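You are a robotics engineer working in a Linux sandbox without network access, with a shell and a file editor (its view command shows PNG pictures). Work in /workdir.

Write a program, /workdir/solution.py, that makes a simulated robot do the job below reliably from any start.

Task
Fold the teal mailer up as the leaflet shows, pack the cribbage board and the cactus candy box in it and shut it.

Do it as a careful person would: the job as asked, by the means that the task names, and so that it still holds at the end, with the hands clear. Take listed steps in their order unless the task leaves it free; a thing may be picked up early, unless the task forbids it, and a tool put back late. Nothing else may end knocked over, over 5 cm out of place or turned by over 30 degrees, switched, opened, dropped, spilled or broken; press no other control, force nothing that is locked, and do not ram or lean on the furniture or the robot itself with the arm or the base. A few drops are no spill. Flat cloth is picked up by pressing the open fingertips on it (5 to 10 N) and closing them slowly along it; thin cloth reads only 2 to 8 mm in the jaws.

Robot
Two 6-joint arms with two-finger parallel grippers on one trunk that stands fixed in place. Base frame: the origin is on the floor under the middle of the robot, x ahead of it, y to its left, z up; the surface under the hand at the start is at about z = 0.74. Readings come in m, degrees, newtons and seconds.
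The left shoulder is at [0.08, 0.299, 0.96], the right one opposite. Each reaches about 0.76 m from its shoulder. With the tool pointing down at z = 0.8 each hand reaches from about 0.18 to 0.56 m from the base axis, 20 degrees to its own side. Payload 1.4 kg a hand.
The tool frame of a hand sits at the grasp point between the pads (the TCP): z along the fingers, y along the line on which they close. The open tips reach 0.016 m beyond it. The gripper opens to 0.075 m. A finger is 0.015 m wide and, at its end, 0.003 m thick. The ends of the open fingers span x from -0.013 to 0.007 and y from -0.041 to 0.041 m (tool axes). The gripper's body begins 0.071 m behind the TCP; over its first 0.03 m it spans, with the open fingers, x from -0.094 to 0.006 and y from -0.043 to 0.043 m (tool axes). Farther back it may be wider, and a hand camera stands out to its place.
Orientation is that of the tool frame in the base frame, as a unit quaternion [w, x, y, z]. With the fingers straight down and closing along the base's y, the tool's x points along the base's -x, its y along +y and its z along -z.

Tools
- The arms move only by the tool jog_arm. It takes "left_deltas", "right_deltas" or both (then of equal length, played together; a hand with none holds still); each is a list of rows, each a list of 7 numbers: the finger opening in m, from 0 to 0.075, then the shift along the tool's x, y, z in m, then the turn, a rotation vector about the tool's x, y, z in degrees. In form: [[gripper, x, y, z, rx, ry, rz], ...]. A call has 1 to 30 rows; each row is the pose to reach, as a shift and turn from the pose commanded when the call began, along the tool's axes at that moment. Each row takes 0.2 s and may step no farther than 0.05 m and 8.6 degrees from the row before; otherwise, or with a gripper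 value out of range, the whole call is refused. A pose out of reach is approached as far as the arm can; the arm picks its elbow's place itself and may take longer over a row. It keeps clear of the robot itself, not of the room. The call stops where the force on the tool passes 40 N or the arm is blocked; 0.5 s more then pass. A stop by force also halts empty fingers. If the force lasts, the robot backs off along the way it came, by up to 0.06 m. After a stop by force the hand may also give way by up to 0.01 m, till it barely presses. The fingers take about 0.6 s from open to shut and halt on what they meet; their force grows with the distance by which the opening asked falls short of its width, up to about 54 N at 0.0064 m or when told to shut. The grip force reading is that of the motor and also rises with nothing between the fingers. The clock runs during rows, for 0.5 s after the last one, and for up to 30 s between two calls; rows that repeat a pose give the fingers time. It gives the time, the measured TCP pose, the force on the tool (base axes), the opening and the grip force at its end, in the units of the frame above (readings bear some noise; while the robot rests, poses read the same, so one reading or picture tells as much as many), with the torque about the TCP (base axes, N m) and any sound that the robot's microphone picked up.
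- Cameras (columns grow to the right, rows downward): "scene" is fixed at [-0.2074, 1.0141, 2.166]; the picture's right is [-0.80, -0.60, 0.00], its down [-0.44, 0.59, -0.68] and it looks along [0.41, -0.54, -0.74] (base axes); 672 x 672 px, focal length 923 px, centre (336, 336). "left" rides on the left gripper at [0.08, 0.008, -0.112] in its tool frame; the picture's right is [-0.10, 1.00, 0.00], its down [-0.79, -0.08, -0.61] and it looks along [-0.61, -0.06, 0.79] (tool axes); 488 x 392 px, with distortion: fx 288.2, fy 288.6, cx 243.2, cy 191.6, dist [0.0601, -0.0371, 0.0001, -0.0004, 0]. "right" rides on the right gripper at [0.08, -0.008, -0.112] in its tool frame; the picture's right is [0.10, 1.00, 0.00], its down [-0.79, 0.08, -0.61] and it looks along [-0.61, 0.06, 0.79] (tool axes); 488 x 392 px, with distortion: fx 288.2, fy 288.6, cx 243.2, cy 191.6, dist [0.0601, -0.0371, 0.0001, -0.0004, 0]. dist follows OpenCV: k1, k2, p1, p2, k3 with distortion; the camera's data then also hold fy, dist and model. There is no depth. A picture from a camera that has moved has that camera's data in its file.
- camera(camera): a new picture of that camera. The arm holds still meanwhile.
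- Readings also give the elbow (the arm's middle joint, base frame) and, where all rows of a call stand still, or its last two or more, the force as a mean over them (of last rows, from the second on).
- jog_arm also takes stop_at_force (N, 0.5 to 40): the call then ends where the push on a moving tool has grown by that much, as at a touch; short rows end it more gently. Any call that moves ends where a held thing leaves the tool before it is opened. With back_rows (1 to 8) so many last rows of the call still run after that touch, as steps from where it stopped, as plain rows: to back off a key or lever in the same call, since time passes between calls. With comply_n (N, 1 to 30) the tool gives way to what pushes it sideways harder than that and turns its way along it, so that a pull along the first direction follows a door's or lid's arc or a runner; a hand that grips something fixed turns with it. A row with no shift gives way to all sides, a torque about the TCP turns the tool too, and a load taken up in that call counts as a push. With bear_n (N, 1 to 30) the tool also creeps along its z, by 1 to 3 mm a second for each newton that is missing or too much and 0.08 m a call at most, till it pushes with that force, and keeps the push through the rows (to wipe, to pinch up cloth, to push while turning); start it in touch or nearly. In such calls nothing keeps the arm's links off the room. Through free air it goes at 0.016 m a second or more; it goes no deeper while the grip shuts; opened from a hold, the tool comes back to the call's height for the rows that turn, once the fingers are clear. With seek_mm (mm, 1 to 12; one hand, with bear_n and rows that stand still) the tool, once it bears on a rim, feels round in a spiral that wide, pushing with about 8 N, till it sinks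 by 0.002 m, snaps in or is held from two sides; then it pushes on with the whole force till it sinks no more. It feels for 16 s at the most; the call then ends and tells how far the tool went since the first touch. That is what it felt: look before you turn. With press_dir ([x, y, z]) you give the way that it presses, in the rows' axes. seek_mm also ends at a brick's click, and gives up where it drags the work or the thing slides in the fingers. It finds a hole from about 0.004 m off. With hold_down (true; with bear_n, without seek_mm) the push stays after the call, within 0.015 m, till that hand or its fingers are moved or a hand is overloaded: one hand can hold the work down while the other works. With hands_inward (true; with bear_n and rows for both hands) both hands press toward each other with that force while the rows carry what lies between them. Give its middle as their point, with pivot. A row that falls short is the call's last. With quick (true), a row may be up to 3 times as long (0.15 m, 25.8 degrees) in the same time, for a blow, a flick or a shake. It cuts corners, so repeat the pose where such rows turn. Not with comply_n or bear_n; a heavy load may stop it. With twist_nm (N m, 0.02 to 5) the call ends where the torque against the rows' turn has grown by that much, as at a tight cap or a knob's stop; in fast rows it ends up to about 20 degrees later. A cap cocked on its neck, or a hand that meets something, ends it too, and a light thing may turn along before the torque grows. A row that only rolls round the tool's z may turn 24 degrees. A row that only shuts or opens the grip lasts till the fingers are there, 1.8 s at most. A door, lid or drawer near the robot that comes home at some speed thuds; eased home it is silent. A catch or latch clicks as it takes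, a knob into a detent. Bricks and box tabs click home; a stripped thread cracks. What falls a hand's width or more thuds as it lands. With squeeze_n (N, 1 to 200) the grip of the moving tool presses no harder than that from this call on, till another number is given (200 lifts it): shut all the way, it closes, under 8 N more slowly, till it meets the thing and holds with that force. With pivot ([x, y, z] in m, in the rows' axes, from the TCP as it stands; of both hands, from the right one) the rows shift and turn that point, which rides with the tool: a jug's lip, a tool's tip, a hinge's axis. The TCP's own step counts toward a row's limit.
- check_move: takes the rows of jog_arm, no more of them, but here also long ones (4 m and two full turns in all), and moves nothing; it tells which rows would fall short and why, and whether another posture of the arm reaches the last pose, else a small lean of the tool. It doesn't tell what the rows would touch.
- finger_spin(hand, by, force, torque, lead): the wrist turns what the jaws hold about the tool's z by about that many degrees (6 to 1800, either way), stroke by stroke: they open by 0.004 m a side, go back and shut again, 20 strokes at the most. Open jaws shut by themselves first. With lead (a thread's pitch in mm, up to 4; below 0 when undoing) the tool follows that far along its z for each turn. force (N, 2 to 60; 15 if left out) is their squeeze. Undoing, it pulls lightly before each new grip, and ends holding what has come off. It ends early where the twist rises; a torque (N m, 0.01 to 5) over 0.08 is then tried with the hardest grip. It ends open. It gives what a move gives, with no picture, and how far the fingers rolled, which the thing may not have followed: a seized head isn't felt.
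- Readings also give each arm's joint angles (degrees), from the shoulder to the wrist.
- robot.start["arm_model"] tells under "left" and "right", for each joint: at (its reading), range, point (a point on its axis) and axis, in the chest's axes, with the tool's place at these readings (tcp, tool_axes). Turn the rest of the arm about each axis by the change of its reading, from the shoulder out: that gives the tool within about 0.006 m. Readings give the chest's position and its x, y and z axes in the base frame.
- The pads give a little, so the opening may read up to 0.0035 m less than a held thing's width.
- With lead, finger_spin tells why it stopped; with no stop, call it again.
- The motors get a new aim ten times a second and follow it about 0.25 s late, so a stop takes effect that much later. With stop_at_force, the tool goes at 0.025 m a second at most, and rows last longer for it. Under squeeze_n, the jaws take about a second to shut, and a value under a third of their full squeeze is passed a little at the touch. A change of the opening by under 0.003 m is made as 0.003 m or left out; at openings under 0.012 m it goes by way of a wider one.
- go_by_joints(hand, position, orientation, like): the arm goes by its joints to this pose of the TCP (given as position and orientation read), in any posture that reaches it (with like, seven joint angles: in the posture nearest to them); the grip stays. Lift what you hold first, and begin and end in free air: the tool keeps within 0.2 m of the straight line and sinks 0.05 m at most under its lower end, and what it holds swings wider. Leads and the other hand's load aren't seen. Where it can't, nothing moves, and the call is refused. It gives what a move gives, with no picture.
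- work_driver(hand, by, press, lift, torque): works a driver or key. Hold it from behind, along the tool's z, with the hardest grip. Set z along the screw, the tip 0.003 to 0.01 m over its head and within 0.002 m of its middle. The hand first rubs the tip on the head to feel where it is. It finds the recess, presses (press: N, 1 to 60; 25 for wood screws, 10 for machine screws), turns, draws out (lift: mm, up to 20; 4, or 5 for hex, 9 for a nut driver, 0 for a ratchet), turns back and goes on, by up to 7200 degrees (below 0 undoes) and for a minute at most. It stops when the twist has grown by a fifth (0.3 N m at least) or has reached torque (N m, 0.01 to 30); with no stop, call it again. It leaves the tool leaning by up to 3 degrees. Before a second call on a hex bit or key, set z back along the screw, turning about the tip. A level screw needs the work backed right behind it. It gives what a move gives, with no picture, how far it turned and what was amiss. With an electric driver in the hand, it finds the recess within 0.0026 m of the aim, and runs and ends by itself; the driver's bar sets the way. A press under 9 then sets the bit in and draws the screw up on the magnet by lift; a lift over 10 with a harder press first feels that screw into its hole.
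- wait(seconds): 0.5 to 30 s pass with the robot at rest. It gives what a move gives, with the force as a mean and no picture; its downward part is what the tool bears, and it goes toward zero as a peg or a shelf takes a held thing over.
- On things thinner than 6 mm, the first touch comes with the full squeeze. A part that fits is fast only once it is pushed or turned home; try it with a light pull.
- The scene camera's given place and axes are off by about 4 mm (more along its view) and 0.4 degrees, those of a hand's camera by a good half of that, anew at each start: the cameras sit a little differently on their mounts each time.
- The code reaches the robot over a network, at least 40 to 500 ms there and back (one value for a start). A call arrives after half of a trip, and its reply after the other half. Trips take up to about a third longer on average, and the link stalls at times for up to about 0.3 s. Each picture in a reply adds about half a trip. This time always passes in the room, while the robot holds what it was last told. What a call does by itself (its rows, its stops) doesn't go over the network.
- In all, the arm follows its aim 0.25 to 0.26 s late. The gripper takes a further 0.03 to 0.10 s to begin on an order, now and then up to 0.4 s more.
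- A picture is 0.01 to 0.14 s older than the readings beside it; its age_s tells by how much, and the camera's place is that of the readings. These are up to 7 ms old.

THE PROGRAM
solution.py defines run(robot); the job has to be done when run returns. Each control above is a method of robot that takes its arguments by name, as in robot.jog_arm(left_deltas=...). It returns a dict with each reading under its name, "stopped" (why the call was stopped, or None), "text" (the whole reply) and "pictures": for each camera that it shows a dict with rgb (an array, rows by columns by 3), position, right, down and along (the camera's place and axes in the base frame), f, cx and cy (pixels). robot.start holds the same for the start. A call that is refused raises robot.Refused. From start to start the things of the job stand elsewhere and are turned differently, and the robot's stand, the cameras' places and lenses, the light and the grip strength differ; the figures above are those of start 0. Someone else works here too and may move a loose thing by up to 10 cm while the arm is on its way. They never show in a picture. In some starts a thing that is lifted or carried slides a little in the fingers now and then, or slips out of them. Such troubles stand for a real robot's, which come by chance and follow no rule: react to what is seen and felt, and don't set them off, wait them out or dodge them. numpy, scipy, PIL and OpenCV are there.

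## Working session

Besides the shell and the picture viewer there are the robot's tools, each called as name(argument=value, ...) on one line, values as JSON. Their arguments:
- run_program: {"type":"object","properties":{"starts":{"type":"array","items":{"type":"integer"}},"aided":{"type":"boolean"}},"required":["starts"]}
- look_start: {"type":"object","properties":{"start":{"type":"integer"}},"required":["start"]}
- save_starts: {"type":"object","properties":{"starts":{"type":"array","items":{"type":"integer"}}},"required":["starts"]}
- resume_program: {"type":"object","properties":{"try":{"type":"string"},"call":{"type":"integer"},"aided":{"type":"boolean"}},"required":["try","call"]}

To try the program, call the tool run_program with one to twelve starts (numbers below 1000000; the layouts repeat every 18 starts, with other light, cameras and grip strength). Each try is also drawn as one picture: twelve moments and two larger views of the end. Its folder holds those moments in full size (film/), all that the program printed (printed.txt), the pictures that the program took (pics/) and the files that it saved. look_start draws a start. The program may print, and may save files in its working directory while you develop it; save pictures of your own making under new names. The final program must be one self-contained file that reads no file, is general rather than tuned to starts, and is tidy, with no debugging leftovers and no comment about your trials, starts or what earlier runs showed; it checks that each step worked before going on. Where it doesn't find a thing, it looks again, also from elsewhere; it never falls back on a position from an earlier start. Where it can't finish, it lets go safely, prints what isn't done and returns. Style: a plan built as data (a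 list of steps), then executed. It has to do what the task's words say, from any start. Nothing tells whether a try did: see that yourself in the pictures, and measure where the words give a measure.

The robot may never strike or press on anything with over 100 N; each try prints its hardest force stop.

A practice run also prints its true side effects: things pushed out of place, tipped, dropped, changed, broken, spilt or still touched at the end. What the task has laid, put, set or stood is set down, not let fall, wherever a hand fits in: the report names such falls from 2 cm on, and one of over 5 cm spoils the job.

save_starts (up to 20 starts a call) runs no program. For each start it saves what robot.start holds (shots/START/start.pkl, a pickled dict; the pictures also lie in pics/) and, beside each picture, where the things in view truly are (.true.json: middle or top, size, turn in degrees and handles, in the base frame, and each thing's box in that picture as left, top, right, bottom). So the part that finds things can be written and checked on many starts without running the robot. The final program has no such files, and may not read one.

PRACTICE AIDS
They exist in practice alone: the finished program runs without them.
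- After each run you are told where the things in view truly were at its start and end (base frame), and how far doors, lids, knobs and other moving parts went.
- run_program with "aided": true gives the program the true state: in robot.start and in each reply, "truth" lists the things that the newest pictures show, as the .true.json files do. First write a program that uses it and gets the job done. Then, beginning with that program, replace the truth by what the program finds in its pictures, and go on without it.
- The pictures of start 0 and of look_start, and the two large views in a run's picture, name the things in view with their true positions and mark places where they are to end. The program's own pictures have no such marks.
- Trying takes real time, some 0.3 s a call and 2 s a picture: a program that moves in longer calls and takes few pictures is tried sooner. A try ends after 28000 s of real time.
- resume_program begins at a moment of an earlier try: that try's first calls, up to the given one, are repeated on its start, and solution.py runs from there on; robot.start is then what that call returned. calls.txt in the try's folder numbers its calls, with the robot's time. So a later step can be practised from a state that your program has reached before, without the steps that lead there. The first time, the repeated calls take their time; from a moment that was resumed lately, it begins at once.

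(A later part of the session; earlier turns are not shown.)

```bash
cd /workdir && wc -l src/p*.py && grep -n "^==" runs/100_start11/log.txt && wc runs/100_start11/log.txt
```

```text
   304 src/p1.py
   324 src/p2.py
   562 src/p3.py
   875 src/p4.py
   110 src/p5.py
  2175 total
3:== roll the right side wall over | call 223 t=409 real=0 cpu=1 | box[383 -29 -76] err[4 4 -0] fr=88 ba=67 rfe=90 rbe=87
52:== press the right tab home | call 269 t=483 real=80 cpu=10 | box[361 54 -94] err[2 5 -0] fr=80 ba=87 li=2 lbe=3 rfe=98(90) rbe=72(89) ro=88 rt=82(78) ri=110(101) rw=4(1)
65:== fold the left back ear in | call 280 t=502 real=104 cpu=12 | box[362 54 -94] err[2 5 -0] fr=88 ba=87 li=3(0) lbe=3 rfe=91 rbe=82(89) ro=89 rt=87 ri=92 rw=2
96:== fold the left front ear in | call 309 t=556 real=168 cpu=19 | box[378 50 -92] err[3 5 0] fr=89 ba=90 lbe=86 rfe=91 rbe=81(90) ro=88 rt=84(87) ri=92
113:== roll the left side wall over | call 325 t=590 real=216 cpu=23 | box[390 48 -102] err[2 4 0] fr=89 ba=89 li=3(-0) lfe=90(93) lbe=85 rfe=91 rbe=78(90) ro=85(90) rt=85 ri=92
148:== pack the cribbage board | call 358 t=641 real=290 cpu=29 | box[376 36 -94] err[2 4 0] fr=89 ba=89 li=3(0) lfe=83(90) lbe=83(90) lo=89 lt=89(81) li=92(98) rfe=91 rbe=70(90) ro=90 rt=105(87) ri=82(93) rw=4(1)
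  148  2384 13070 runs/100_start11/log.txt
```

```bash
cd /workdir && cat src/p4.py
```

```text
# ------------------------------------------------------------------------------------------------- finding the things

NO_FORCE = np.zeros(3)
ASIDE = 335


def rest(hand):
    hand.travel(rest_pose(hand), base=ROOM)


def outlooks(hand):
    """Poses from which a hand's camera sees its half of the table."""
    return [put((x, -310 * hand.side, TABLE + 190), aim(-camera * hand.side, lean))
            for x, camera, lean in ((330, 110, 0), (430, 180, -20), (290, 180, 0), (330, 250, 0), (330, 65, 0))]


def look_around(job, search, hands):
    """Takes pictures from more and more places until `search` finds in them what it seeks."""
    views = []
    for stops in zip(*map(outlooks, hands)):
        for hand, pose in zip(hands, stops):
            hand.travel(pose, base=ROOM)
        views += [job.view(hand) for hand in (*hands, None)]
        if search(views):
            return True
    return False


def survey(job):
    """Finds the mailer, the table's edges, the leaflet's stand and the items."""
    first = [job.view(hand) for hand in (None, job.left, job.right)]
    job.find_mailer(first, anywhere=True)

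    def search(views):
        if len(views) < 6 or not (job.take_in(*views) or job.find_mailer(views, anywhere=True)):
            return False
        views = first + views
        cameras = [job.estimate.camera(view) for view in views]
        job.room.measure(views, cameras)
        for view, camera in zip(views, cameras):
            view.table = job.room.table_in(view, camera)
        return all([job.find_item(item, views) for item in job.items.values()])

    if look_around(job, search, (job.left, job.right)):
        job.done.add('survey')


def seek(job, item):
    """Finds an item that is no longer where it was."""
    hands = job.hands[item.side], job.hands[-item.side]
    if not job.find_item(item, [job.view(hand) for hand in (*hands, None)]):
        if not look_around(job, lambda views: job.find_item(item, views), hands):
            raise Trouble(f'the {item.name} is not to be seen')


# ---------------------------------------------------------------------------------------------------- moving the items

UPRIGHT = (0, 0), (-8, 0), (8, 0)
SLANTED = *UPRIGHT, (0, -8), (0, 8), (0, -14), (0, 14), (-16, 0), (16, 0), (-24, 0), (24, 0), (33, 0), (42, 0)


def best_grasp(job, item, leans):
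    """The strain and the pose, in the item's frame, of the best way to take it across its width."""
    hand, results = job.hands[item.side], []
    for heading in (0, 180):
        for along, across in leans:
            point = max(along - 20, 0), 0, 3 + abs(along) / 8 + abs(across) / 2
            pose = lying(0, 0, heading, 0) @ put(point, aim(0, along, across))
            stages = [[(hand, drawn_back(pose, back), NO_FORCE)] for back in (0, 40, 85)]
            results.append((job.strain(item.pose, stages) + (along / 60) ** 2 + (across / 25) ** 2, pose))
    return min(results, key=lambda result: result[0])


def approach(job, item, choose):
    """Brings a hand near the pose that `choose` gives in the item's frame and makes sure that the item is there."""
    for _ in range(4):
        hand, pose, before = job.hands[item.side], choose(), item.pose
        hand.travel(drawn_back(pose, 85), 75, before)
        if not job.find_item(item, [job.view(hand)], item.floor):
            seek(job, item)
        elif (apart(before, item.pose) < (25, 15)).all():
            return hand, pose
    raise Trouble(f'the {item.name} is not where it seemed to be')


def check_held(hand, item):
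    if abs(hand.opening - item.size[1]) > 5:
        hand.load = None
        hand.go(gap=75)
        hand.go(shift(70 * Z) @ hand.goal(ROOM), base=ROOM)
        seek(hand.job, item)
        raise Trouble(f'the {item.name} is not in the hand')


def pick_up(job, item, choose):
    """Takes an item; returns the hand and its pose in the item's frame."""
    hand, grasp = approach(job, item, choose)
    hand.go([drawn_back(grasp, 45), drawn_back(grasp, 25)], base=item.pose)
    hand.go(grasp, base=item.pose, speed=10, learn=False)
    hand.go(gap=item.size[1] - 10, hold=4)
    check_held(hand, item)
    hand.load = item, grasp
    hand.go(shift(35 * Z) @ grasp, base=item.pose, speed=15)
    check_held(hand, item)
    return hand, grasp


def set_down(hand, pose):
    """Lowers the item in the hand to that pose in the room and lets go."""
    item, grasp = hand.load
    hand.go(shift(12 * Z) @ pose @ grasp, base=ROOM, speed=20)
    check_held(hand, item)
    hand.go(shift(-2 * Z) @ pose @ grasp, base=ROOM, speed=5, learn=False)
    hand.go(gap=item.size[1] + 9, hold=3)
    item.place, item.floor, hand.load = place_of(pose), pose[2, 3], None
    hand.go(drawn_back(pose @ grasp, 85), base=ROOM)


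def pull_in(job, item):
    """Draws an item that lies too far off to be grasped nearer, with a fingertip on its top."""
    def choose():
        hand = job.hands[item.side]
        inward = unit(apply(inv(item.pose), hand.arm.points[0]) * (1, 1, 0))
        spot = np.r_[np.clip(inward[:2] * (150, 8), (-35, -8), (35, 8)), item.size[2]]
        camera = np.degrees(np.arctan2(inward[1], inward[0]))
        aims = [aim(camera + way, *lean * inward[:2]) for lean in (30, 38, 45, 52, 57) for way in (-90, 90)]
        return min((touch(spot, each, -Z) for each in aims),
                   key=lambda pose: job.strain(item.pose, [[(hand, pose, -6 * Z)]]) + .3 * pose[2, 2])

    hand, pose = approach(job, item, choose)
    pose = item.pose @ pose
    way = unit((np.array([380, -430 * hand.side, 0]) - pose[:3, 3]) * (1, 1, 0))
    hand.contact = np.zeros(3)
    hand.go(shift(15 * Z) @ pose, 0, base=ROOM, hold=3)
    hand.go(pose, force=-6 * Z, base=ROOM, speed=5)
    hand.go([pose, shift(150 * way) @ pose], force=3 * way - 6 * Z, base=ROOM, speed=12)
    hand.go(force=-3 * Z, base=ROOM, hold=0)
    hand.go(shift(60 * Z) @ hand.at(), force=NO_FORCE, base=ROOM)
    item.place[:2] += 150 * way[:2]
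    seek(job, item)


def parking_place(job, item, hand, grasp):
    """A free place beside the room that the mailer needs, where a hand can set an item down with that grasp."""
    room, rim = job.room, block(*np.outer(item.size[:2] + (0, 40), (-.5, 0, .5)), [0])
    blank = apply(job.box, np.insert(OUTLINE[::2, 1:3], 2, 0, 1))
    others = [other for other in job.items.values() if other is not item]

    def crowding(place):
        points = apply(lying(*place), rim)
        margins = [points[:, 0].min() - room.front, room.left - points[:, 1].max(), points[:, 1].min() - room.right,
                   abs(points[:, 1]).min() - ASIDE + 20, room.stand_distance(points).min() - 60,
                   cdist(points, blank).min(), *(other.distance(points).min() for other in others)]
        return shortfall(np.array(margins) / 25) + norm((place - (340, -410 * hand.side, 0)) / (400, 400, 200)) ** 2

    def cost(option):
        place, pose = option
        stages = [[(hand, drawn_back(grasp, back), NO_FORCE)] for back in (0, 85)]
        return crowding(place) + job.strain(pose, stages) + apart(pose, item.pose)[1] / 1000

    places = sorted(block(range(300, 490, 30), -hand.side * np.arange(370, 520, 20), (0, -30, 30)), key=crowding)
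    return min(((place, lying(*place + heading * Z)) for place in places[:30] for heading in (0, 180)), key=cost)[1]


def is_aside(job, item):
    if item.packed or item.place is None:
        return item.packed
    return abs(apply(item.pose, item.shape[0])[:, 1]).min() > ASIDE and best_grasp(job, item, UPRIGHT)[0] < .3


def put_aside(job, item):
    if best_grasp(job, item, SLANTED)[0] > 1.5:
        return pull_in(job, item)
    hand, grasp = pick_up(job, item, lambda: best_grasp(job, item, SLANTED)[1])
    target = parking_place(job, item, hand, grasp)
    hand.travel(shift(35 * Z) @ grasp, base=target)
    set_down(hand, target)
    if not job.find_item(item, [job.view(hand)]):
        seek(job, item)


def pack(job, item):
    """Lays an item in the middle of the mailer, on what is in it already."""
    release(job)
    if best_grasp(job, item, UPRIGHT)[0] > 1:
        return put_aside(job, item)
    floor = CARD + sum(other.size[2] for other in job.items.values() if other.packed)
    hand, grasp = pick_up(job, item, lambda: best_grasp(job, item, UPRIGHT)[1])
    tilt = frame(turn(X, 9), (0, 3, floor + item.size[1] / 2 * np.sin(rad(9))))
    inside = min((tilt @ lying(0, 0, heading, 0) for heading in (0, 180)),
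                 key=lambda pose: -hand.side * (pose @ grasp)[0, 0])
    hand.go(shift(100 * Z) @ grasp, base=item.pose)
    hand.travel(shift((hand.side * 150, -35, 105 - floor)) @ inside @ grasp)
    check_held(hand, item)
    hand.look()
    hand.go(shift((0, -13, 90 - floor)) @ inside @ grasp)
    set_down(hand, job.box @ inside)
    hand.go(gap=75)
    if not job.find_item(item, [job.view(hand)], TABLE + floor):
        seek(job, item)
    item.packed = (abs(apply(inv(job.box) @ item.pose, item.shape[0])[:, :2]) < (85, 56)).all()
    hand.go(shift((hand.side * 150, -35, 20)) @ hand.goal())
    rest(hand)


# ------------------------------------------------------------------------------------------------- sliding the blank

def blank_way(job, goal):
    """Places through which the blank can slide to `goal` without meeting the stand or the items."""
    start, rim = place_of(job.box), np.insert(OUTLINE[::3, 1:3], 2, 0, 1)
    goal = np.r_[goal[:2], start[2] + wrap(goal[2] - start[2])]

    def way(via):
        return np.concatenate([np.linspace(a, b, 2 + int((abs(b - a) / (15, 15, 5)).max()))[1:]
                               for a, b in ((start, via), (via, goal))])

    def cost(places):
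        points = np.array([apply(lying(*place), rim) for place in places])
        gaps = [job.room.stand_distance(points) - 10, *(item.distance(points) for item in job.items.values())]
        astray = places[:, 0] - np.clip(places[:, 0], min(start[0], goal[0]) - 20, max(start[0], 460))
        crowding = sum(shortfall(gap.min(1) / np.clip(gap[-1].min(), 5, 20)) for gap in gaps)
        return len(places) + 20 * crowding + astray @ astray / 200

    detours = job.random.normal(0, (50, 50, abs(goal[2] - start[2]) / 2), (80, 3)) * np.linspace(0, 1.5, 80)[:, None]
    return np.r_[[start], min(map(way, (start + goal) / 2 + detours), key=cost)]


def sliding_spots(job, way):
    """The spots of the blank on which the two hands can press for most of the way, and that part of the way."""
    grid = block(range(-195, 200, 26), range(-39, 260, 26), [CARD])
    spots = grid[np.min([outside(panel, grid) for name, panel in PANELS.items() if 'front' not in name], 0) < -12]
    tracks = np.array([apply(lying(*place), spots) for place in way])
    free = (tracks[..., 0] > max(job.room.front + 25, 250)) & (job.room.stand_distance(tracks) > 110)
    reaches = [norm((tracks - hand.arm.points[0])[..., :2], axis=2) for hand in (job.left, job.right)]
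    left, right = (free & (reach > 220) & (reach < 540) for reach in reaches)
    fits = left[:, :, None] & right[:, None] & (tracks[:, :, None, 1] - tracks[:, None, :, 1] > 190)
    counts = np.cumprod(fits, 0).sum(0)
    balance = np.minimum(cdist(spots, spots), 280) - norm(spots[:, None] + spots - 80 * Y, axis=2) / 2
    stretch = np.add.outer(*(np.maximum(reach[0] - 420, 0) for reach in reaches))
    pair = np.unravel_index((counts + (balance - stretch) / 300).argmax(), counts.shape)
    if counts[pair] < 2:
        raise Trouble('the blank is out of reach')
    return dict(zip((job.left, job.right), spots[list(pair)])), way[:counts[pair]]


def slide_blank(job):
    """Slides the blank with two fingertips toward the place where its front wall is lifted."""
    spots, way = sliding_spots(job, blank_way(job, pinch_place(job)))

    def at(hand, place, height=0):
        point = apply(lying(*place), spots[hand] + height * Z)
        inward = (hand.arm.points[0] - point)[:2]
        return put(point, aim(180 + 10 * hand.side, *unit(inward) * np.clip((norm(inward) - 420) / 4, 0, 30)))

    def pushes(hand):
        steps = np.diff([at(hand, place)[:3, 3] for place in way], axis=0)
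        return np.r_[steps[:1], steps] / np.maximum(norm(np.r_[steps[:1], steps], axis=1), 3)[:, None] * 3.6 - 6 * Z

    for hand in spots:
        if hand.gap:
            rest(hand)
    for hand in spots:
        hand.contact = np.zeros(3)
        hand.travel(at(hand, way[0], 50), 0, ROOM)
    for hand in spots:
        hand.look(needed=True)
    way = way + np.outer(np.linspace(1, 0, len(way)), (place_of(job.box) - way[0] + 180) % 360 - 180)
    job.send(*(hand.plan(at(hand, way[0], 5), base=ROOM) for hand in spots))
    job.send(*(hand.plan(at(hand, way[0]), force=-6 * Z, base=ROOM, speed=5) for hand in spots))
    spots = {hand: np.r_[hand.point()[:2], CARD] for hand in spots}
    job.send(*(hand.plan([at(hand, place) for place in way], force=pushes(hand), base=ROOM, rows=2) for hand in spots))
    job.send(*(hand.plan(hand.at(), force=-6 * Z, base=ROOM, hold=0) for hand in spots))
    was, now = (np.array(points)[:, :2] @ (1, 1j) for points in
                (list(spots.values()), [hand.at()[:3, 3] for hand in spots]))
    spin = unit(np.diff(now) / np.diff(was))[0]
    middle = now.mean() - spin * was.mean()
    job.estimate.move_box(10, 4, (middle.real, middle.imag, np.angle(spin, deg=True)))
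    job.send(*(hand.plan(shift(70 * Z) @ hand.at(), force=NO_FORCE, base=ROOM) for hand in spots))
    for hand in spots:
        hand.look(needed=True)


# ------------------------------------------------------------------------------------------------- holding the mailer

class Grip(namedtuple('Grip', 'crease x height lean camera')):
    """A way to hold the mailer, by a wall or its ear, with the fingers on its faces."""

    def at(self, angle):
        """The hand's pose when the wall stands at that angle."""
        way = 1 if self.crease == 'back' else -1
        hinge = frame(turn(X, way * (angle - 90)), (0, way * HALF_WIDTH, CARD / 2))
        return hinge @ put((self.x, 0, self.height), aim(self.camera, self.lean))


def wall_grip(side, x, height, lean):
    return Grip('front', side * x, height, side * lean, 90 - 90 * side)


def ear_grip(side):
    return Grip('back', side * 109, 37, side * 30, 90 + 90 * side)


def take_hold(hand, grip):
    job = hand.job

    def angle():
        return np.clip(job.angles[grip.crease] + 6 * (grip.crease == 'back'), 58, 90)

    hand.contact = np.zeros(3)
    hand.travel(drawn_back(grip.at(angle()), 65), 30)
    hand.look(needed=True)
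    hand.go(drawn_back(grip.at(angle()), 50))
    hand.go(grip.at(angle()), speed=18)
    hand.go(gap=0, hold=3)
    hand.grip, hand.bend = grip, angle()
    hand.contact = apply(inv(grip.at(90)), (np.clip(grip.x, -40, 40), grip.at(90)[1, 3], 0))
    if not 1 < hand.opening < 4.5:
        raise Trouble(f'the {hand.name} hand has missed the {grip.crease} wall')


def bent(hand, angle):
    """The pose in which a hand has the wall that it holds at that angle."""
    return hand.grip.at(angle) @ inv(hand.grip.at(hand.bend)) @ hand.goal()
< truncated lines 326-539 >
...18), -Z)


def back_wall_stages(job):
    keys = [(beside_flap(-110, 4), NO_FORCE), (beside_flap(-48, 4), NO_FORCE), *back_wall_keys()[1::2]]
    return [[(job.right, wall_grip(1, 30, 5, 0).at(90), -22 * Z), (job.left, *key)] for key in keys]


def set_front_wall(job):
    overbend(job.left, wall_grip(-1, 30, 19.5, 14), (375, 60, -68), 143, back_wall_stages(job), [(30, -HALF_WIDTH)],
             force=-2 * Z, torque=-150 * X)


def raise_back_wall(job):
    """One hand tips the blank, then presses its base down, while the other gets under the lid and sweeps it up."""
    left, right, keys = job.left, job.right, back_wall_keys()
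    left.contact = np.zeros(3)
    left.travel(beside_flap(-190, 70, 215), 0)
    take_hold(right, wall_grip(1, 30, 22, 0))
    carry(right, job.best_place((375, 60, -68), back_wall_stages(job), [(30, -HALF_WIDTH)]))
    left.look()
    held = right.goal()
    if job.angles['back'] < 15:
        job.send(right.plan(tilted(held, 11), rate=3), left.plan(beside_flap(-110, 30)))
        left.go([beside_flap(-95, 4), beside_flap(-48, 4)], speed=15)
        right.go(tilted(held, 1), rate=3)
    else:
        left.go([beside_flap(-110, 4), beside_flap(-48, 4)], speed=15)
    right.contact, right.grip = -18 * Y, None
    right.go(put((30, -33, 14), aim(0, 0, -2), right.contact), 30, hold=2)
    right.go(put((30, -33, CARD), aim(0, 0, -2), right.contact), speed=6, hold=0, learn=False)
    right.go(force=-22 * Z, hold=0)
    follow(left, keys, speed=15)
    job.wait(4)
    away = [frame(keys[-1][0][:3, :3], point) for point in ((-62, 76, 52), (-150, 135, 80))]
    left.go(away, force=NO_FORCE, speed=20)
    right.go([put(right.point() + step, aim(0, 0, -2)) for step in ((0, -4, 10), (0, -10, 85))], 40, NO_FORCE)
    job.estimate.move_box(6, 3)
    job.estimate.expect('front', 82, 6)
    job.estimate.expect('lid', 0, 2)
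    job.inspect((right, left, None), *outcomes('back', 52, 8, [0, 25]))
    rest(right)


def set_back_wall(job):
    overbend(job.left, ear_grip(-1), (380, 20, -90), 143, [])


# --------------------------------------------------------------------------------------------------- ears and wings

def between(angle, angles, values):
    return [np.interp(angle, angles, column) for column in np.transpose(values)]


def fold_in(hand, name, key, top, seconds):
    """Pushes an ear or a wing far beyond its place and waits there. `key` gives pose and force for each angle."""
    job, hand.contact = hand.job, np.zeros(3)
    start = min(job.angles[name], 60) - 20
    hand.travel(drawn_back(key(start)[0], 70), 0)
    hand.look(needed=True)
    hand.go([drawn_back(key(start)[0], 45), key(start)[0]], speed=20)
    job.estimate.expect(name, 60, 40)
    for part in np.array_split(np.linspace(start + 20, top, 10), 3):
        follow(hand, [key(angle) for angle in part], speed=10)
    job.wait(seconds)
    hand.go([key(angle)[0] for angle in (125, 100, 75)] + [drawn_back(key(70)[0], 70)], force=NO_FORCE, speed=15)
    job.inspect((hand, hand.other, None), *outcomes(name, 88, 7, [60, 30, 0]))
    rest(hand)


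def holding(side):
    """The grip on the front wall with which the other hand keeps the mailer while that side is worked on."""
    return wall_grip(-1, 55, 32, 33) if side > 0 else wall_grip(1, 40, 40, 35)


def fold_ear(job, side, wall):
    hand, way = job.hands[side], 1 if wall == 'back' else -1
    name = f'{hand.name} {wall} ear'
    aims = {'front': ((340, -10, -28), (320, -26, -10), (312, -36, -2)),
            'back': ((250, -54, 3), (280, -52, -7), (339, -26, -24))}[wall]
    usual = {'right back ear': (350, -40, -98), 'right front ear': (360, -30, -78),
             'left back ear': (380, 50, -92), 'left front ear': (380, 50, -100)}[name]

    def key(angle):
        force = np.interp(angle, (0, 25, 50, 85), (0, 3, 3, 1.5))
        return pushing({**job.angles, name: angle}, name, side * 122, way * (HALF_WIDTH + 22),
                       hand.aim(*between(angle, (-10, 65, 148), aims)), force)

    station(hand.other, holding(side), usual, [key(angle) for angle in (-20, 65, 110, 148)])
    fold_in(hand, name, key, 148, 6)


def fold_wing(job, side):
    hand = job.hands[side]
    name, aims = f'{hand.name} wing', ((226, -35, -7), (264, -39, -15), (268, -42, -36))

    def key(angle):
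        lid = np.interp(angle, (-5, 20, 45, 75, 110, 142), (0, 13, 21, 19, 6, -2))
        return pushing({'back': 90, 'lid': lid, name: angle}, name, side * 119, RIM + 58,
                       hand.aim(*between(angle, (-20, 60, 150), aims)), np.interp(angle, (0, 40, 140), (0, 2.5, 3)))

    usual = (335, -85, -64) if side > 0 else (325, 79, -114)
    station(hand.other, wall_grip(-side, 40, 40, 35), usual, [key(angle) for angle in (-20, 60, 110, 150)])
    fold_in(hand, name, key, 150, 8)


# ------------------------------------------------------------------------------------------------------- the side walls

def side_angles(hand, outer, top, inner):
    return {f'{hand.name} outer': outer, f'{hand.name} top': top, f'{hand.name} inner': inner}


def expect_side(hand, *beliefs):
    for crease, belief in side_angles(hand, *beliefs).items():
        hand.job.estimate.expect(crease, *belief)


def look_at_side(hand, *beliefs):
    expect_side(hand, *beliefs)
    hand.job.estimate.move_box(5, 3)
    hand.look()


def under_side(hand, x, z):
    return touch((hand.side * x, -8, z), hand.aim(270, -52, 0), -Z)


def lifting_side(hand, outer, bow):
    t = np.clip((outer - 30) / 60, 0, 1)
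    return lifting(side_angles(hand, outer, bow, bow), f'{hand.name} inner', (hand.side * 219.5, -8), -hand.side * X,
                   25, hand.aim(270, 17 * t - 52, -28 * t), .8)


def rolling_side(hand, angle, lean):
    """The pose and the force of the inner finger on the inner wall, when that is bent by an angle in all."""
    angles, wall = side_angles(hand, 90, angle / 2, angle / 2), f'{hand.name} inner'
    pose = put(on_panel(angles, wall, hand.side * 195, -3, -1.5), hand.aim(270, -lean, -32), hand.side * 26.5 * Y)
    return pose, 1.5 * panel_frame(angles, wall)[:3, 2]


def astride(hand, x, z, lean, gap):
    """The pose with the outer fingertip at x and z, and the other one toward the middle of the mailer."""
    return put((hand.side * x, -3, z), hand.aim(270, -lean, -32), -hand.side * gap / 2 * Y)


def raise_flat_side(hand):
    """The other hand tips the mailer, so that a fingertip gets under the side flap and sweeps it up and over."""
    job, holder = hand.job, hand.other
    hand.travel(under_side(hand, 250, 60), 0)
    hand.look(needed=True)
    held = holder.goal()
    job.send(holder.plan(tilted(held, -7 * hand.side), force=NO_FORCE, rate=3), hand.plan(under_side(hand, 238, 20)))
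    hand.go([under_side(hand, 235, 4), under_side(hand, 197, 4)], speed=15)
    holder.go(held, force=-5 * Z, rate=3)
    expect_side(hand, *[(45, 30)] * 3)
    follow(hand, [lifting_side(hand, outer, min(outer / 5, 11)) for outer in range(15, 91, 15)], speed=15)
    look_at_side(hand, (90, 5), (10, 8), (10, 8))
    hand.contact = hand.side * 26.5 * Y
    hand.go(rolling_side(hand, 30, 35)[0], [50], speed=4, hold=2)
    follow(hand, [rolling_side(hand, *key) for key in ((50, 35), (70, 33), (90, 25))], speed=10)


def raise_bent_side(hand):
    """The outer finger pushes a side flap that has sprung back upright again."""
    start = astride(hand, 102 + 36 / np.tan(rad(hand.job.angles[f'{hand.name} outer'])), 36, 35, 65)
    hand.travel(drawn_back(start, 70), 65)
    hand.look(needed=True)
    expect_side(hand, *[(60, 30)] * 3)
    hand.go([drawn_back(start, 50), start, astride(hand, 90.5, 40, 35, 65)], speed=10)


def roll_side(job, side):
    """Rolls a side flap over the ears between the fingers and works its tab into the slot.

    Till one side is locked, the other hand has to keep the back wall upright, or its ear would be in the way.
    """
    hand, holder = job.hands[side], job.hands[-side]
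    keys = [(under_side(hand, 238, 4), NO_FORCE), lifting_side(hand, 45, 9), lifting_side(hand, 90, 11),
            rolling_side(hand, 70, 33), (astride(hand, 84.5, 12, 0, 0), NO_FORCE)]
    grip, usual = (ear_grip(-1), (375, 50, -90)) if side > 0 else (holding(side), (380, 30, -95))
    station(holder, grip, usual, keys, [(side * 197, -8), (side * HALF_LENGTH, -20)])
    hand.contact = np.zeros(3)
    (raise_flat_side if job.angles[f'{hand.name} outer'] < 30 else raise_bent_side)(hand)
    hand.contact = side * 26.5 * Y
    look_at_side(hand, (90, 5), (60, 20), (35, 20))
    for z, lean in ((40, 15), (28, 6), (20, 0)):
        hand.go(astride(hand, 90.5, z, lean, 50), [50], -1.5 * Z, speed=10)
    hand.contact, job.sounds = np.zeros(3), ''
    hand.go([astride(hand, 90.5, 20, 0, gap) for gap in (42, 34)], (42, 34), NO_FORCE, speed=3, hold=3)
    look_at_side(hand, (90, 5), (85, 10), (68, 10))
    for gaps in ((26, 18), (13,)):
        hand.go([astride(hand, 90.5, 20, 0, gap) for gap in gaps], gaps, speed=3, hold=3)
    hand.go(gap=9.5, hold=5)
    hand.go([astride(hand, 84.5, z, lean, 0) for z, lean in ((20, -4), (16, 4), (12, 0))], speed=3, rate=2)
    hand.go(gap=26, hold=2)
    hand.go(shift(75 * Z) @ hand.goal())
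    inspect_side(hand)


def press_tab(job, side):
    """Presses on the top of a side wall whose tab is in its slot, until it clicks."""
    hand, job.sounds = job.hands[side], ''

    def over(z):
        return put((side * 82.5, 0, z), hand.aim(180, 0, -20))

    hand.contact = np.zeros(3)
    hand.travel(over(100), 0)
    hand.look(needed=True)
    hand.go(over(80))
    hand.go(over(68), speed=6, hold=0, learn=False)
    for force in (10, 16):
        if 'click' not in job.sounds:
            hand.go(force=-force * Z, hold=2)
    hand.go(over(100), force=NO_FORCE)
    inspect_side(hand)


def inspect_side(hand):
    """Notes the click of a tab, and looks at how the side wall stands."""
    job, states = hand.job, [((90, 3), (75, 10), (105, 10)), ((52, 10), (50, 10), (62, 12)), ((20, 12), (3, 5), (3, 5))]
    if 'click' in job.sounds:
        job.done.add(f'{hand.name} side')
        states = [((90, 2), (87, 2), (92, 2))]
    expect_side(hand, *states[0])
    hand.go(drawn_back(hand.goal(), 40))
    job.inspect((hand, hand.other, None), *(side_angles(hand, *state) for state in states))
    rest(hand)


def is_locked(job, side):
    return f'{job.hands[side].name} side' in job.done


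def is_rolled(job, side):
    outer, top, inner = (job.angles[crease] for crease in side_angles(job.hands[side], 0, 0, 0))
    return is_locked(job, side) or outer > 78 and top + inner > 160


# -------------------------------------------------------------------------------------------------------------- the lid

def lid_angles(lid, flap):
    return {'back': 90, 'lid': lid, 'flap': flap}


def lid_aim(roll, lean):
    return turn(X, roll) @ aim(180, -lean)


def bearing(force, slant):
    """A force downward, slanted toward the back."""
    return -force * turn(X, slant) @ Z


def on_flap(lid, flap, roll):
    return put(on_panel(lid_angles(lid, flap), 'flap', -30, 247, CARD / 2), lid_aim(roll, 12))


def fork(lid, flap, roll, gap, off=0):
    """The pose with the near fingertip on the tuck flap."""
    return put(on_panel(lid_angles(lid, flap), 'flap', -10, 249, -off), lid_aim(roll, 10), (0, -gap / 2, 1.2))


def lid_stages(job):
    poses = on_flap(0, 0, 18), on_flap(8, 70, 78), fork(0, 50, 12, 75, 30), fork(67, 130, 41, 29)
    return [[(job.left, pose, -3 * Z)] for pose in poses]


def crease_flap(job):
    """Takes the tuck flap by its faces and rolls it forward, bearing down so that the mailer stays."""
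    hand = job.left
    release(job, lid_stages(job), (372, 50, -92))
    lid, flap = job.angles['lid'], job.angles['flap']
    hand.contact = np.zeros(3)
    hand.travel(drawn_back(on_flap(lid, flap, lid + flap + 18), 45), 45)
    hand.look(needed=True)
    hand.go(on_flap(lid, flap, lid + flap + 7))
    hand.go(gap=0, hold=3)
    if not 1 < hand.opening < 4.5:
        raise Trouble('the hand has missed the tuck flap')
    job.estimate.expect('flap', 40, 25)
    hand.go([on_flap(lid, flap, lid + flap) for lid, flap in ((5, 12), (7, 28), (8, 48), (8, 70))],
            force=bearing(3, 10), speed=12, rate=4)
    job.wait(8)
    hand.go([on_flap(4, 52, 56), on_flap(0, 36, 36)], force=NO_FORCE, speed=12, rate=4)

    def far_finger(lid, flap, roll, off=0):
        return put(on_panel(lid_angles(lid, flap), 'flap', -25, 248, -off), lid_aim(roll, 12), (0, 13, 1.5))

    hand.contact = 13 * Y
    hand.go(far_finger(0, 36, 36, 4), 26, hold=3)
    hand.go(far_finger(0, 36, 10, 1), rate=4)
    follow(hand, [(far_finger(*key[:3]), bearing(*key[3:])) for key in (
        (11, 42, 8, 3, 5), (18, 52, 10, 4.5, 20), (21, 65, 15, 5, 27), (22, 80, 22, 5.3, 26), (20, 95, 20, 5.5, 24),
        (18, 108, 16, 5.8, 24))], speed=6)
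    job.wait(8)
    hand.go([far_finger(12, 80, 14), far_finger(5, 60, 12, 8), far_finger(5, 60, 12, 35)], force=NO_FORCE, speed=12)
    job.estimate.move_box(3, 1.5)
    job.estimate.expect('lid', 3, 4)
    job.inspect((hand, job.right, None), *outcomes('flap', 48, 8, [20]))


def shut_lid(job):
    """Folds the tuck flap under between the fingers, swings it in behind the front wall and presses the lid down."""
    hand = job.left

    def run(*keys, **options):
        follow(hand, [(fork(*key[:4]), bearing(*key[4:])) for key in keys], [key[3] for key in keys], **options)

    hand.contact = -20 * Y
    hand.travel(shift(30 * Z) @ fork(job.angles['lid'], job.angles['flap'], 12, 75, 3), 75)
    hand.look(needed=True)
    lid, flap = job.angles['lid'], job.angles['flap']
    hand.go(fork(lid, flap, 10, 75, 3), speed=10)
    job.estimate.expect('lid', 45, 40)
    job.estimate.expect('flap', 70, 30)
    run((12, flap + 8, 10, 75, 2, 5), (18, 85, 8, 70, 3.8, 17), speed=6)
    run((22, 100, 4, 58, 4.8, 24), (25, 112, 0, 46, 5, 26), speed=6)
    run((26, 118, 0, 39, 4, 20), (26, 125, 0, 33, 2.5, 10), (26, 130, 0, 29, 2, 0), speed=3, hold=3)
    run((40, 130, 14, 29, 2.5, 0), (53, 130, 27, 29, 2.5, 5), speed=8)
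    run((60, 130, 34, 29, 2.5, 10), (67, 130, 41, 29, 2.5, 12), speed=8)
    y = apply(inv(panel_frame(lid_angles(67, 0), 'lid')), hand.point(14.5 * Y))[1]

    def on_lid(lid, roll, gap):
        return put(on_panel(lid_angles(lid, 0), 'lid', -10, y), lid_aim(roll, 10), (0, gap / 2, 1.5))

    hand.contact = 30 * Y
    hand.go([on_lid(67, 30, 34), on_lid(68, 15, 45), on_lid(69, 3, 62)], [34, 45, 62], bearing(2.7, -5),
            speed=4, rate=3, hold=2)
    hand.go([on_lid(80, 0, 62), on_lid(89, 0, 62)], force=-4 * Z, speed=6)
    hand.go(force=-12 * Z, hold=3)
    job.wait(3)
    hand.go(shift(80 * Z) @ hand.goal(), force=NO_FORCE, speed=10)
    rest(hand)
    job.estimate.move_box(4, 2)
    job.inspect((hand, job.right, None), {'lid': (90, 3), 'flap': (88, 3)},
                *({'lid': (lid, 10), 'flap': (60, 15)} for lid in (10, 35, 60)))
```

```bash
cd /workdir && sed -n 300,470p src/p4.py && cat src/p5.py
```

```text
def ear_grip(side):
    return Grip('back', side * 109, 37, side * 30, 90 + 90 * side)


def take_hold(hand, grip):
    job = hand.job

    def angle():
        return np.clip(job.angles[grip.crease] + 6 * (grip.crease == 'back'), 58, 90)

    hand.contact = np.zeros(3)
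    hand.travel(drawn_back(grip.at(angle()), 65), 30)
    hand.look(needed=True)
    hand.go(drawn_back(grip.at(angle()), 50))
    hand.go(grip.at(angle()), speed=18)
    hand.go(gap=0, hold=3)
    hand.grip, hand.bend = grip, angle()
    hand.contact = apply(inv(grip.at(90)), (np.clip(grip.x, -40, 40), grip.at(90)[1, 3], 0))
    if not 1 < hand.opening < 4.5:
        raise Trouble(f'the {hand.name} hand has missed the {grip.crease} wall')


def bent(hand, angle):
    """The pose in which a hand has the wall that it holds at that angle."""
    return hand.grip.at(angle) @ inv(hand.grip.at(hand.bend)) @ hand.goal()


def carry(hand, place):
    """Slides the mailer to a place by the wall in the hand, which ends upright."""
    job, start = hand.job, hand.job.box
    end = lying(*place, start[2, 3])
    hand.go(force=-1.5 * Z, hold=0)
    hand.go([blend(start, end, t) @ bent(hand, (1 - t) * hand.bend + t * 90) for t in (.25, .5, .75, 1)],
            base=ROOM, speed=14, rate=4)
    hand.bend = 90
    job.estimate.move_box(6, 3, place)
    job.estimate.expect(hand.grip.crease, 90, 4)
    hand.look()


def let_go(hand):
    job, crease = hand.job, hand.grip.crease
    if hand.force.any():
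        hand.go(force=NO_FORCE, hold=0)
    hand.go(gap=30, hold=2)
    hand.grip = None
    hand.go(drawn_back(hand.goal(), 70))
    job.estimate.move_box(3, 1.5)
    job.estimate.expect(crease, *((89, 3) if is_locked(job, 1) else (80, 8)))


def release(job, stages=(), usual=(350, 20, -90)):
    """Leaves the mailer standing free at a place that suits those stages."""
    for hand in job.hands.values():
        if hand.grip:
            carry(hand, job.best_place(usual, [[(hand, hand.goal(), NO_FORCE)], *stages], [(0, -HALF_WIDTH)]))
            let_go(hand)
            hand.look()
            rest(hand)


def station(holder, grip, usual, keys, supports=()):
    """Has one hand hold the mailer down at a place that suits the other hand's key poses and forces."""
    job, held = holder.job, (holder, grip.at(90), -5 * Z)
    if holder.grip != grip:
        release(job, [[held], [(holder, drawn_back(grip.at(80), 65), NO_FORCE)]])
        take_hold(holder, grip)
    stages = [[held, (holder.other, *key)] for key in keys]
    carry(holder, job.best_place(usual, stages, [(0, -HALF_WIDTH), *supports]))
    holder.go(force=-5 * Z, hold=0)


def tilted(pose, degrees):
    """A pose that rides with the mailer when that is tipped about the left or right edge of its base."""
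    edge, tip = np.sign(degrees) * HALF_LENGTH * X, turn(Y, degrees)
    return frame(tip, edge - tip @ edge) @ pose


def pushing(angles, name, x, y, orientation, force):
    """The pose and the force with which the shut fingertips push on a spot of a panel's outer face."""
    normal = panel_frame(angles, name)[:3, 2]
    return touch(on_panel(angles, name, x, y), orientation, normal), force * normal


def lifting(angles, name, edge, inward, reach, orientation, force):
    """The same for fingers that lie under a panel's edge, their tips `reach` beyond it."""
    axes, along = panel_frame(angles, name)[:3, :3], orientation[:, 2]
    point = on_panel(angles, name, *edge) + reach * (along if along @ axes[:, 2] < 0 else axes @ inward)
    return touch(point, orientation, axes[:, 2]), force * axes[:, 2]


def follow(hand, keys, gap=None, **options):
    """Moves a hand through key poses, each with its force."""
    hand.go([pose for pose, _ in keys], gap, [force for _, force in keys], **options)


def outcomes(crease, expected, doubt, others):
    return [{crease: (expected, doubt)}, *({crease: (angle, 10)} for angle in others)]


# ----------------------------------------------------------------------------------------------- front and back wall

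PINCH_X = -25


def heel(gap):
    """The outer face of the finger that stands on the base."""
    return (gap / 2 + 3) * Y


def on_heel(y, roll, gap, height=CARD, lean=0):
    return put((PINCH_X, y, height), aim(180, lean, roll), heel(gap))


def pinch_place(job):
    stages = [[(job.left, on_heel(-40, roll, 60), -19 * Z)] for roll in (-22, 0, 40)]
    return job.best_place((378, 60, -66), stages, [(PINCH_X, -RIM - 8)])


def is_in_place(job):
    angle = job.angles['front']
    return angle > 45 or (apart(job.box, lying(*pinch_place(job))) < ((18, 6) if angle < 5 else (45, 12))).all()


def roll_up(hand, y, rolls, gaps, lean):
    """Rolls the hand about the finger on the base while the jaws close, so that the other finger lifts the wall."""
    hand.contact = heel(gaps[0])
    for part in np.linspace(0, 1, 7)[1:].reshape(3, 2):
        widths = np.interp(part, (0, 1), gaps)
        hand.go([on_heel(y - 4 * t, np.interp(t, (0, 1), rolls), width + 2, lean=lean * t)
                 for t, width in zip(part, widths)], widths, torque=-400 * X, rate=2.5)
    y = hand.point(heel(gaps[1] + 2))[1]
    hand.go(on_heel(y, rolls[1] - 22, gaps[1] + 2), force=-8 * Z, torque=NO_FORCE, hold=0)
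    hand.go(on_heel(y + 2, rolls[1] - 22, 75), 75, hold=2)
    hand.go(on_heel(y + 4, 0, 75, CARD + 8), force=NO_FORCE)


def stand_on_base(hand, behind, force):
    y = behind + 3 - HALF_WIDTH
    hand.contact = heel(75)
    hand.go(on_heel(y, -1, 75, CARD + 4), 75)
    hand.go(on_heel(y, -1, 75), force=-force * Z, speed=5, hold=0)
    return y


def over_front_wall(job):
    """Brings the left hand over the front wall, unless it is there."""
    hand, above = job.left, on_heel(-37, -1, 75, 30)
    if (apart(hand.goal(), above) > (35, 10)).any():
        if job.right.point()[0] < 200:
            rest(job.right)
        hand.travel(shift(30 * Z) @ above, 75)
        hand.look(needed=True)
        hand.go(above)
        hand.look(needed=True)
    return hand


def pinch_flat_wall(hand):
    """One finger pushes against the flat wall's edge, while the other stands on the base."""
    def at_edge(y, z):
        return put((PINCH_X, y - RIM, z), aim(180, 0, -4), hand.contact)

    hand.contact = -37.5 * Y
    hand.go(at_edge(-6, 5), 75)
    hand.look()
    hand.go(at_edge(-6, -1), force=-2 * Z, speed=5, hold=0)
    hand.go(at_edge(9, -1), force=(0, 2, -2), speed=5)
    y, hand.contact = hand.point(heel(75))[1], 28 * Y
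    hand.go(on_heel(y, -2.3, 75), force=-19 * Z, hold=0)


# ------------------------------------------------------------------------------------------------------------- the plan

Step = namedtuple('Step', 'name action test tries', defaults=[3])


def stands(crease, angle, slack=0):
    """The test that a crease has got to an angle and has since not sunk below it by more than `slack`."""
    def test(job):
        if job.angles[crease] >= angle:
            job.done.add((crease, angle))
        return (crease, angle) in job.done and job.angles[crease] >= angle - slack

    return test


def item_step(words, name, action, test):
    return Step(words.format(name), lambda job: action(job, job.items[name]), lambda job: test(job, job.items[name]), 6)


def side_step(words, side, action, test):
    return Step(words, lambda job: action(job, side), lambda job: test(job, side), 4)


def side_steps(side, name):
    def ear(wall):
        folded = stands(f'{name} {wall} ear', 76, 8)
        return Step(f'fold the {name} {wall} ear in', lambda job: fold_ear(job, side, wall),
                    lambda job: is_rolled(job, side) or folded(job))

    return [ear('back'), ear('front'), side_step(f'roll the {name} side wall over', side, roll_side, is_rolled),
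            side_step(f'press the {name} tab home', side, press_tab, is_locked)]


ITEMS = 'cribbage board', 'candy box'
PLAN = [
    Step('find the mailer and the items', survey, lambda job: 'survey' in job.done, 2),
    *(item_step('put the {} aside', name, put_aside, is_aside) for name in ITEMS),
    Step('slide the blank into place', slide_blank, is_in_place, 10),
    Step('lift the front wall', pinch_front_wall, stands('front', 38), 12),
    Step('raise the front wall', raise_front_wall, stands('front', 52)),
    Step('make the front wall stay up', set_front_wall, stands('front', 72, 14)),
    Step('raise the back wall', raise_back_wall, stands('back', 38)),
    Step('make the back wall stay up', set_back_wall, stands('back', 70, 14)),
    *side_steps(1, 'right'),
    *side_steps(-1, 'left'),
    *(item_step('pack the {}', name, pack, lambda job, item: item.packed) for name in ITEMS),
    Step("fold the lid's left wing in", lambda job: fold_wing(job, -1), stands('left wing', 80)),
    Step("fold the lid's right wing in", lambda job: fold_wing(job, 1), stands('right wing', 80)),
    Step('bend the tuck flap', crease_flap, stands('flap', 35)),
    Step('shut the lid', shut_lid, stands('lid', 84)),
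]


def clear_hands(job):
    """Sets down what the hands hold, lets go of the mailer and takes the hands away."""
    for hand in sorted(job.hands.values(), key=lambda hand: bool(hand.grip)):
        hand.go(hand.at(), force=NO_FORCE, torque=NO_FORCE, base=ROOM, learn=False)
        if hand.load:
            item, grasp = hand.load
            check_held(hand, item)
            hand.travel(shift(35 * Z) @ grasp, base=item.pose)
            set_down(hand, item.pose)
        elif hand.grip:
            let_go(hand)
        elif hand.at()[2, 3] < TABLE + 150:
            hand.go(gap=max(hand.gap, min(hand.opening + 25, 75) * (hand.opening > 1)), hold=2)
            hand.go(drawn_back(hand.goal(), 70), speed=15)
    for hand in job.hands.values():
        rest(hand)


def recover(job):
    """Clears the hands and finds out how the mailer is now."""
    clear_hands(job)
    job.estimate.move_box(10, 5)
    unsure = [crease for crease in CREASES if job.estimate.doubt(crease) > 20]
    job.inspect((job.left, job.right, None), *({crease: (angle, 12) for crease in unsure} for angle in (0, 30, 60, 90)))


def work(job):
    """Always does the first step whose result is missing. Returns the steps that are left when one keeps failing."""
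    tries = dict.fromkeys(PLAN, 0)
    while step := next((step for step in PLAN if not step.test(job)), None):
        if tries[step] == step.tries:
            break
        tries[step] += 1
        print(step.name)
        try:
            step.action(job)
        except Trouble as trouble:
            print(f'  {trouble}')
            attempt(recover, job)
    return PLAN[PLAN.index(step):] if step else []


def attempt(action, job):
    for _ in range(3):
        try:
            return action(job)
        except Trouble as trouble:
            print(f'  {trouble}')


def run(robot):
    job = Job(robot)
    left = work(job)
    attempt(clear_hands, job)
    print('not done: ' + '; '.join(step.name for step in left) if left else 'the mailer is packed and shut')
```

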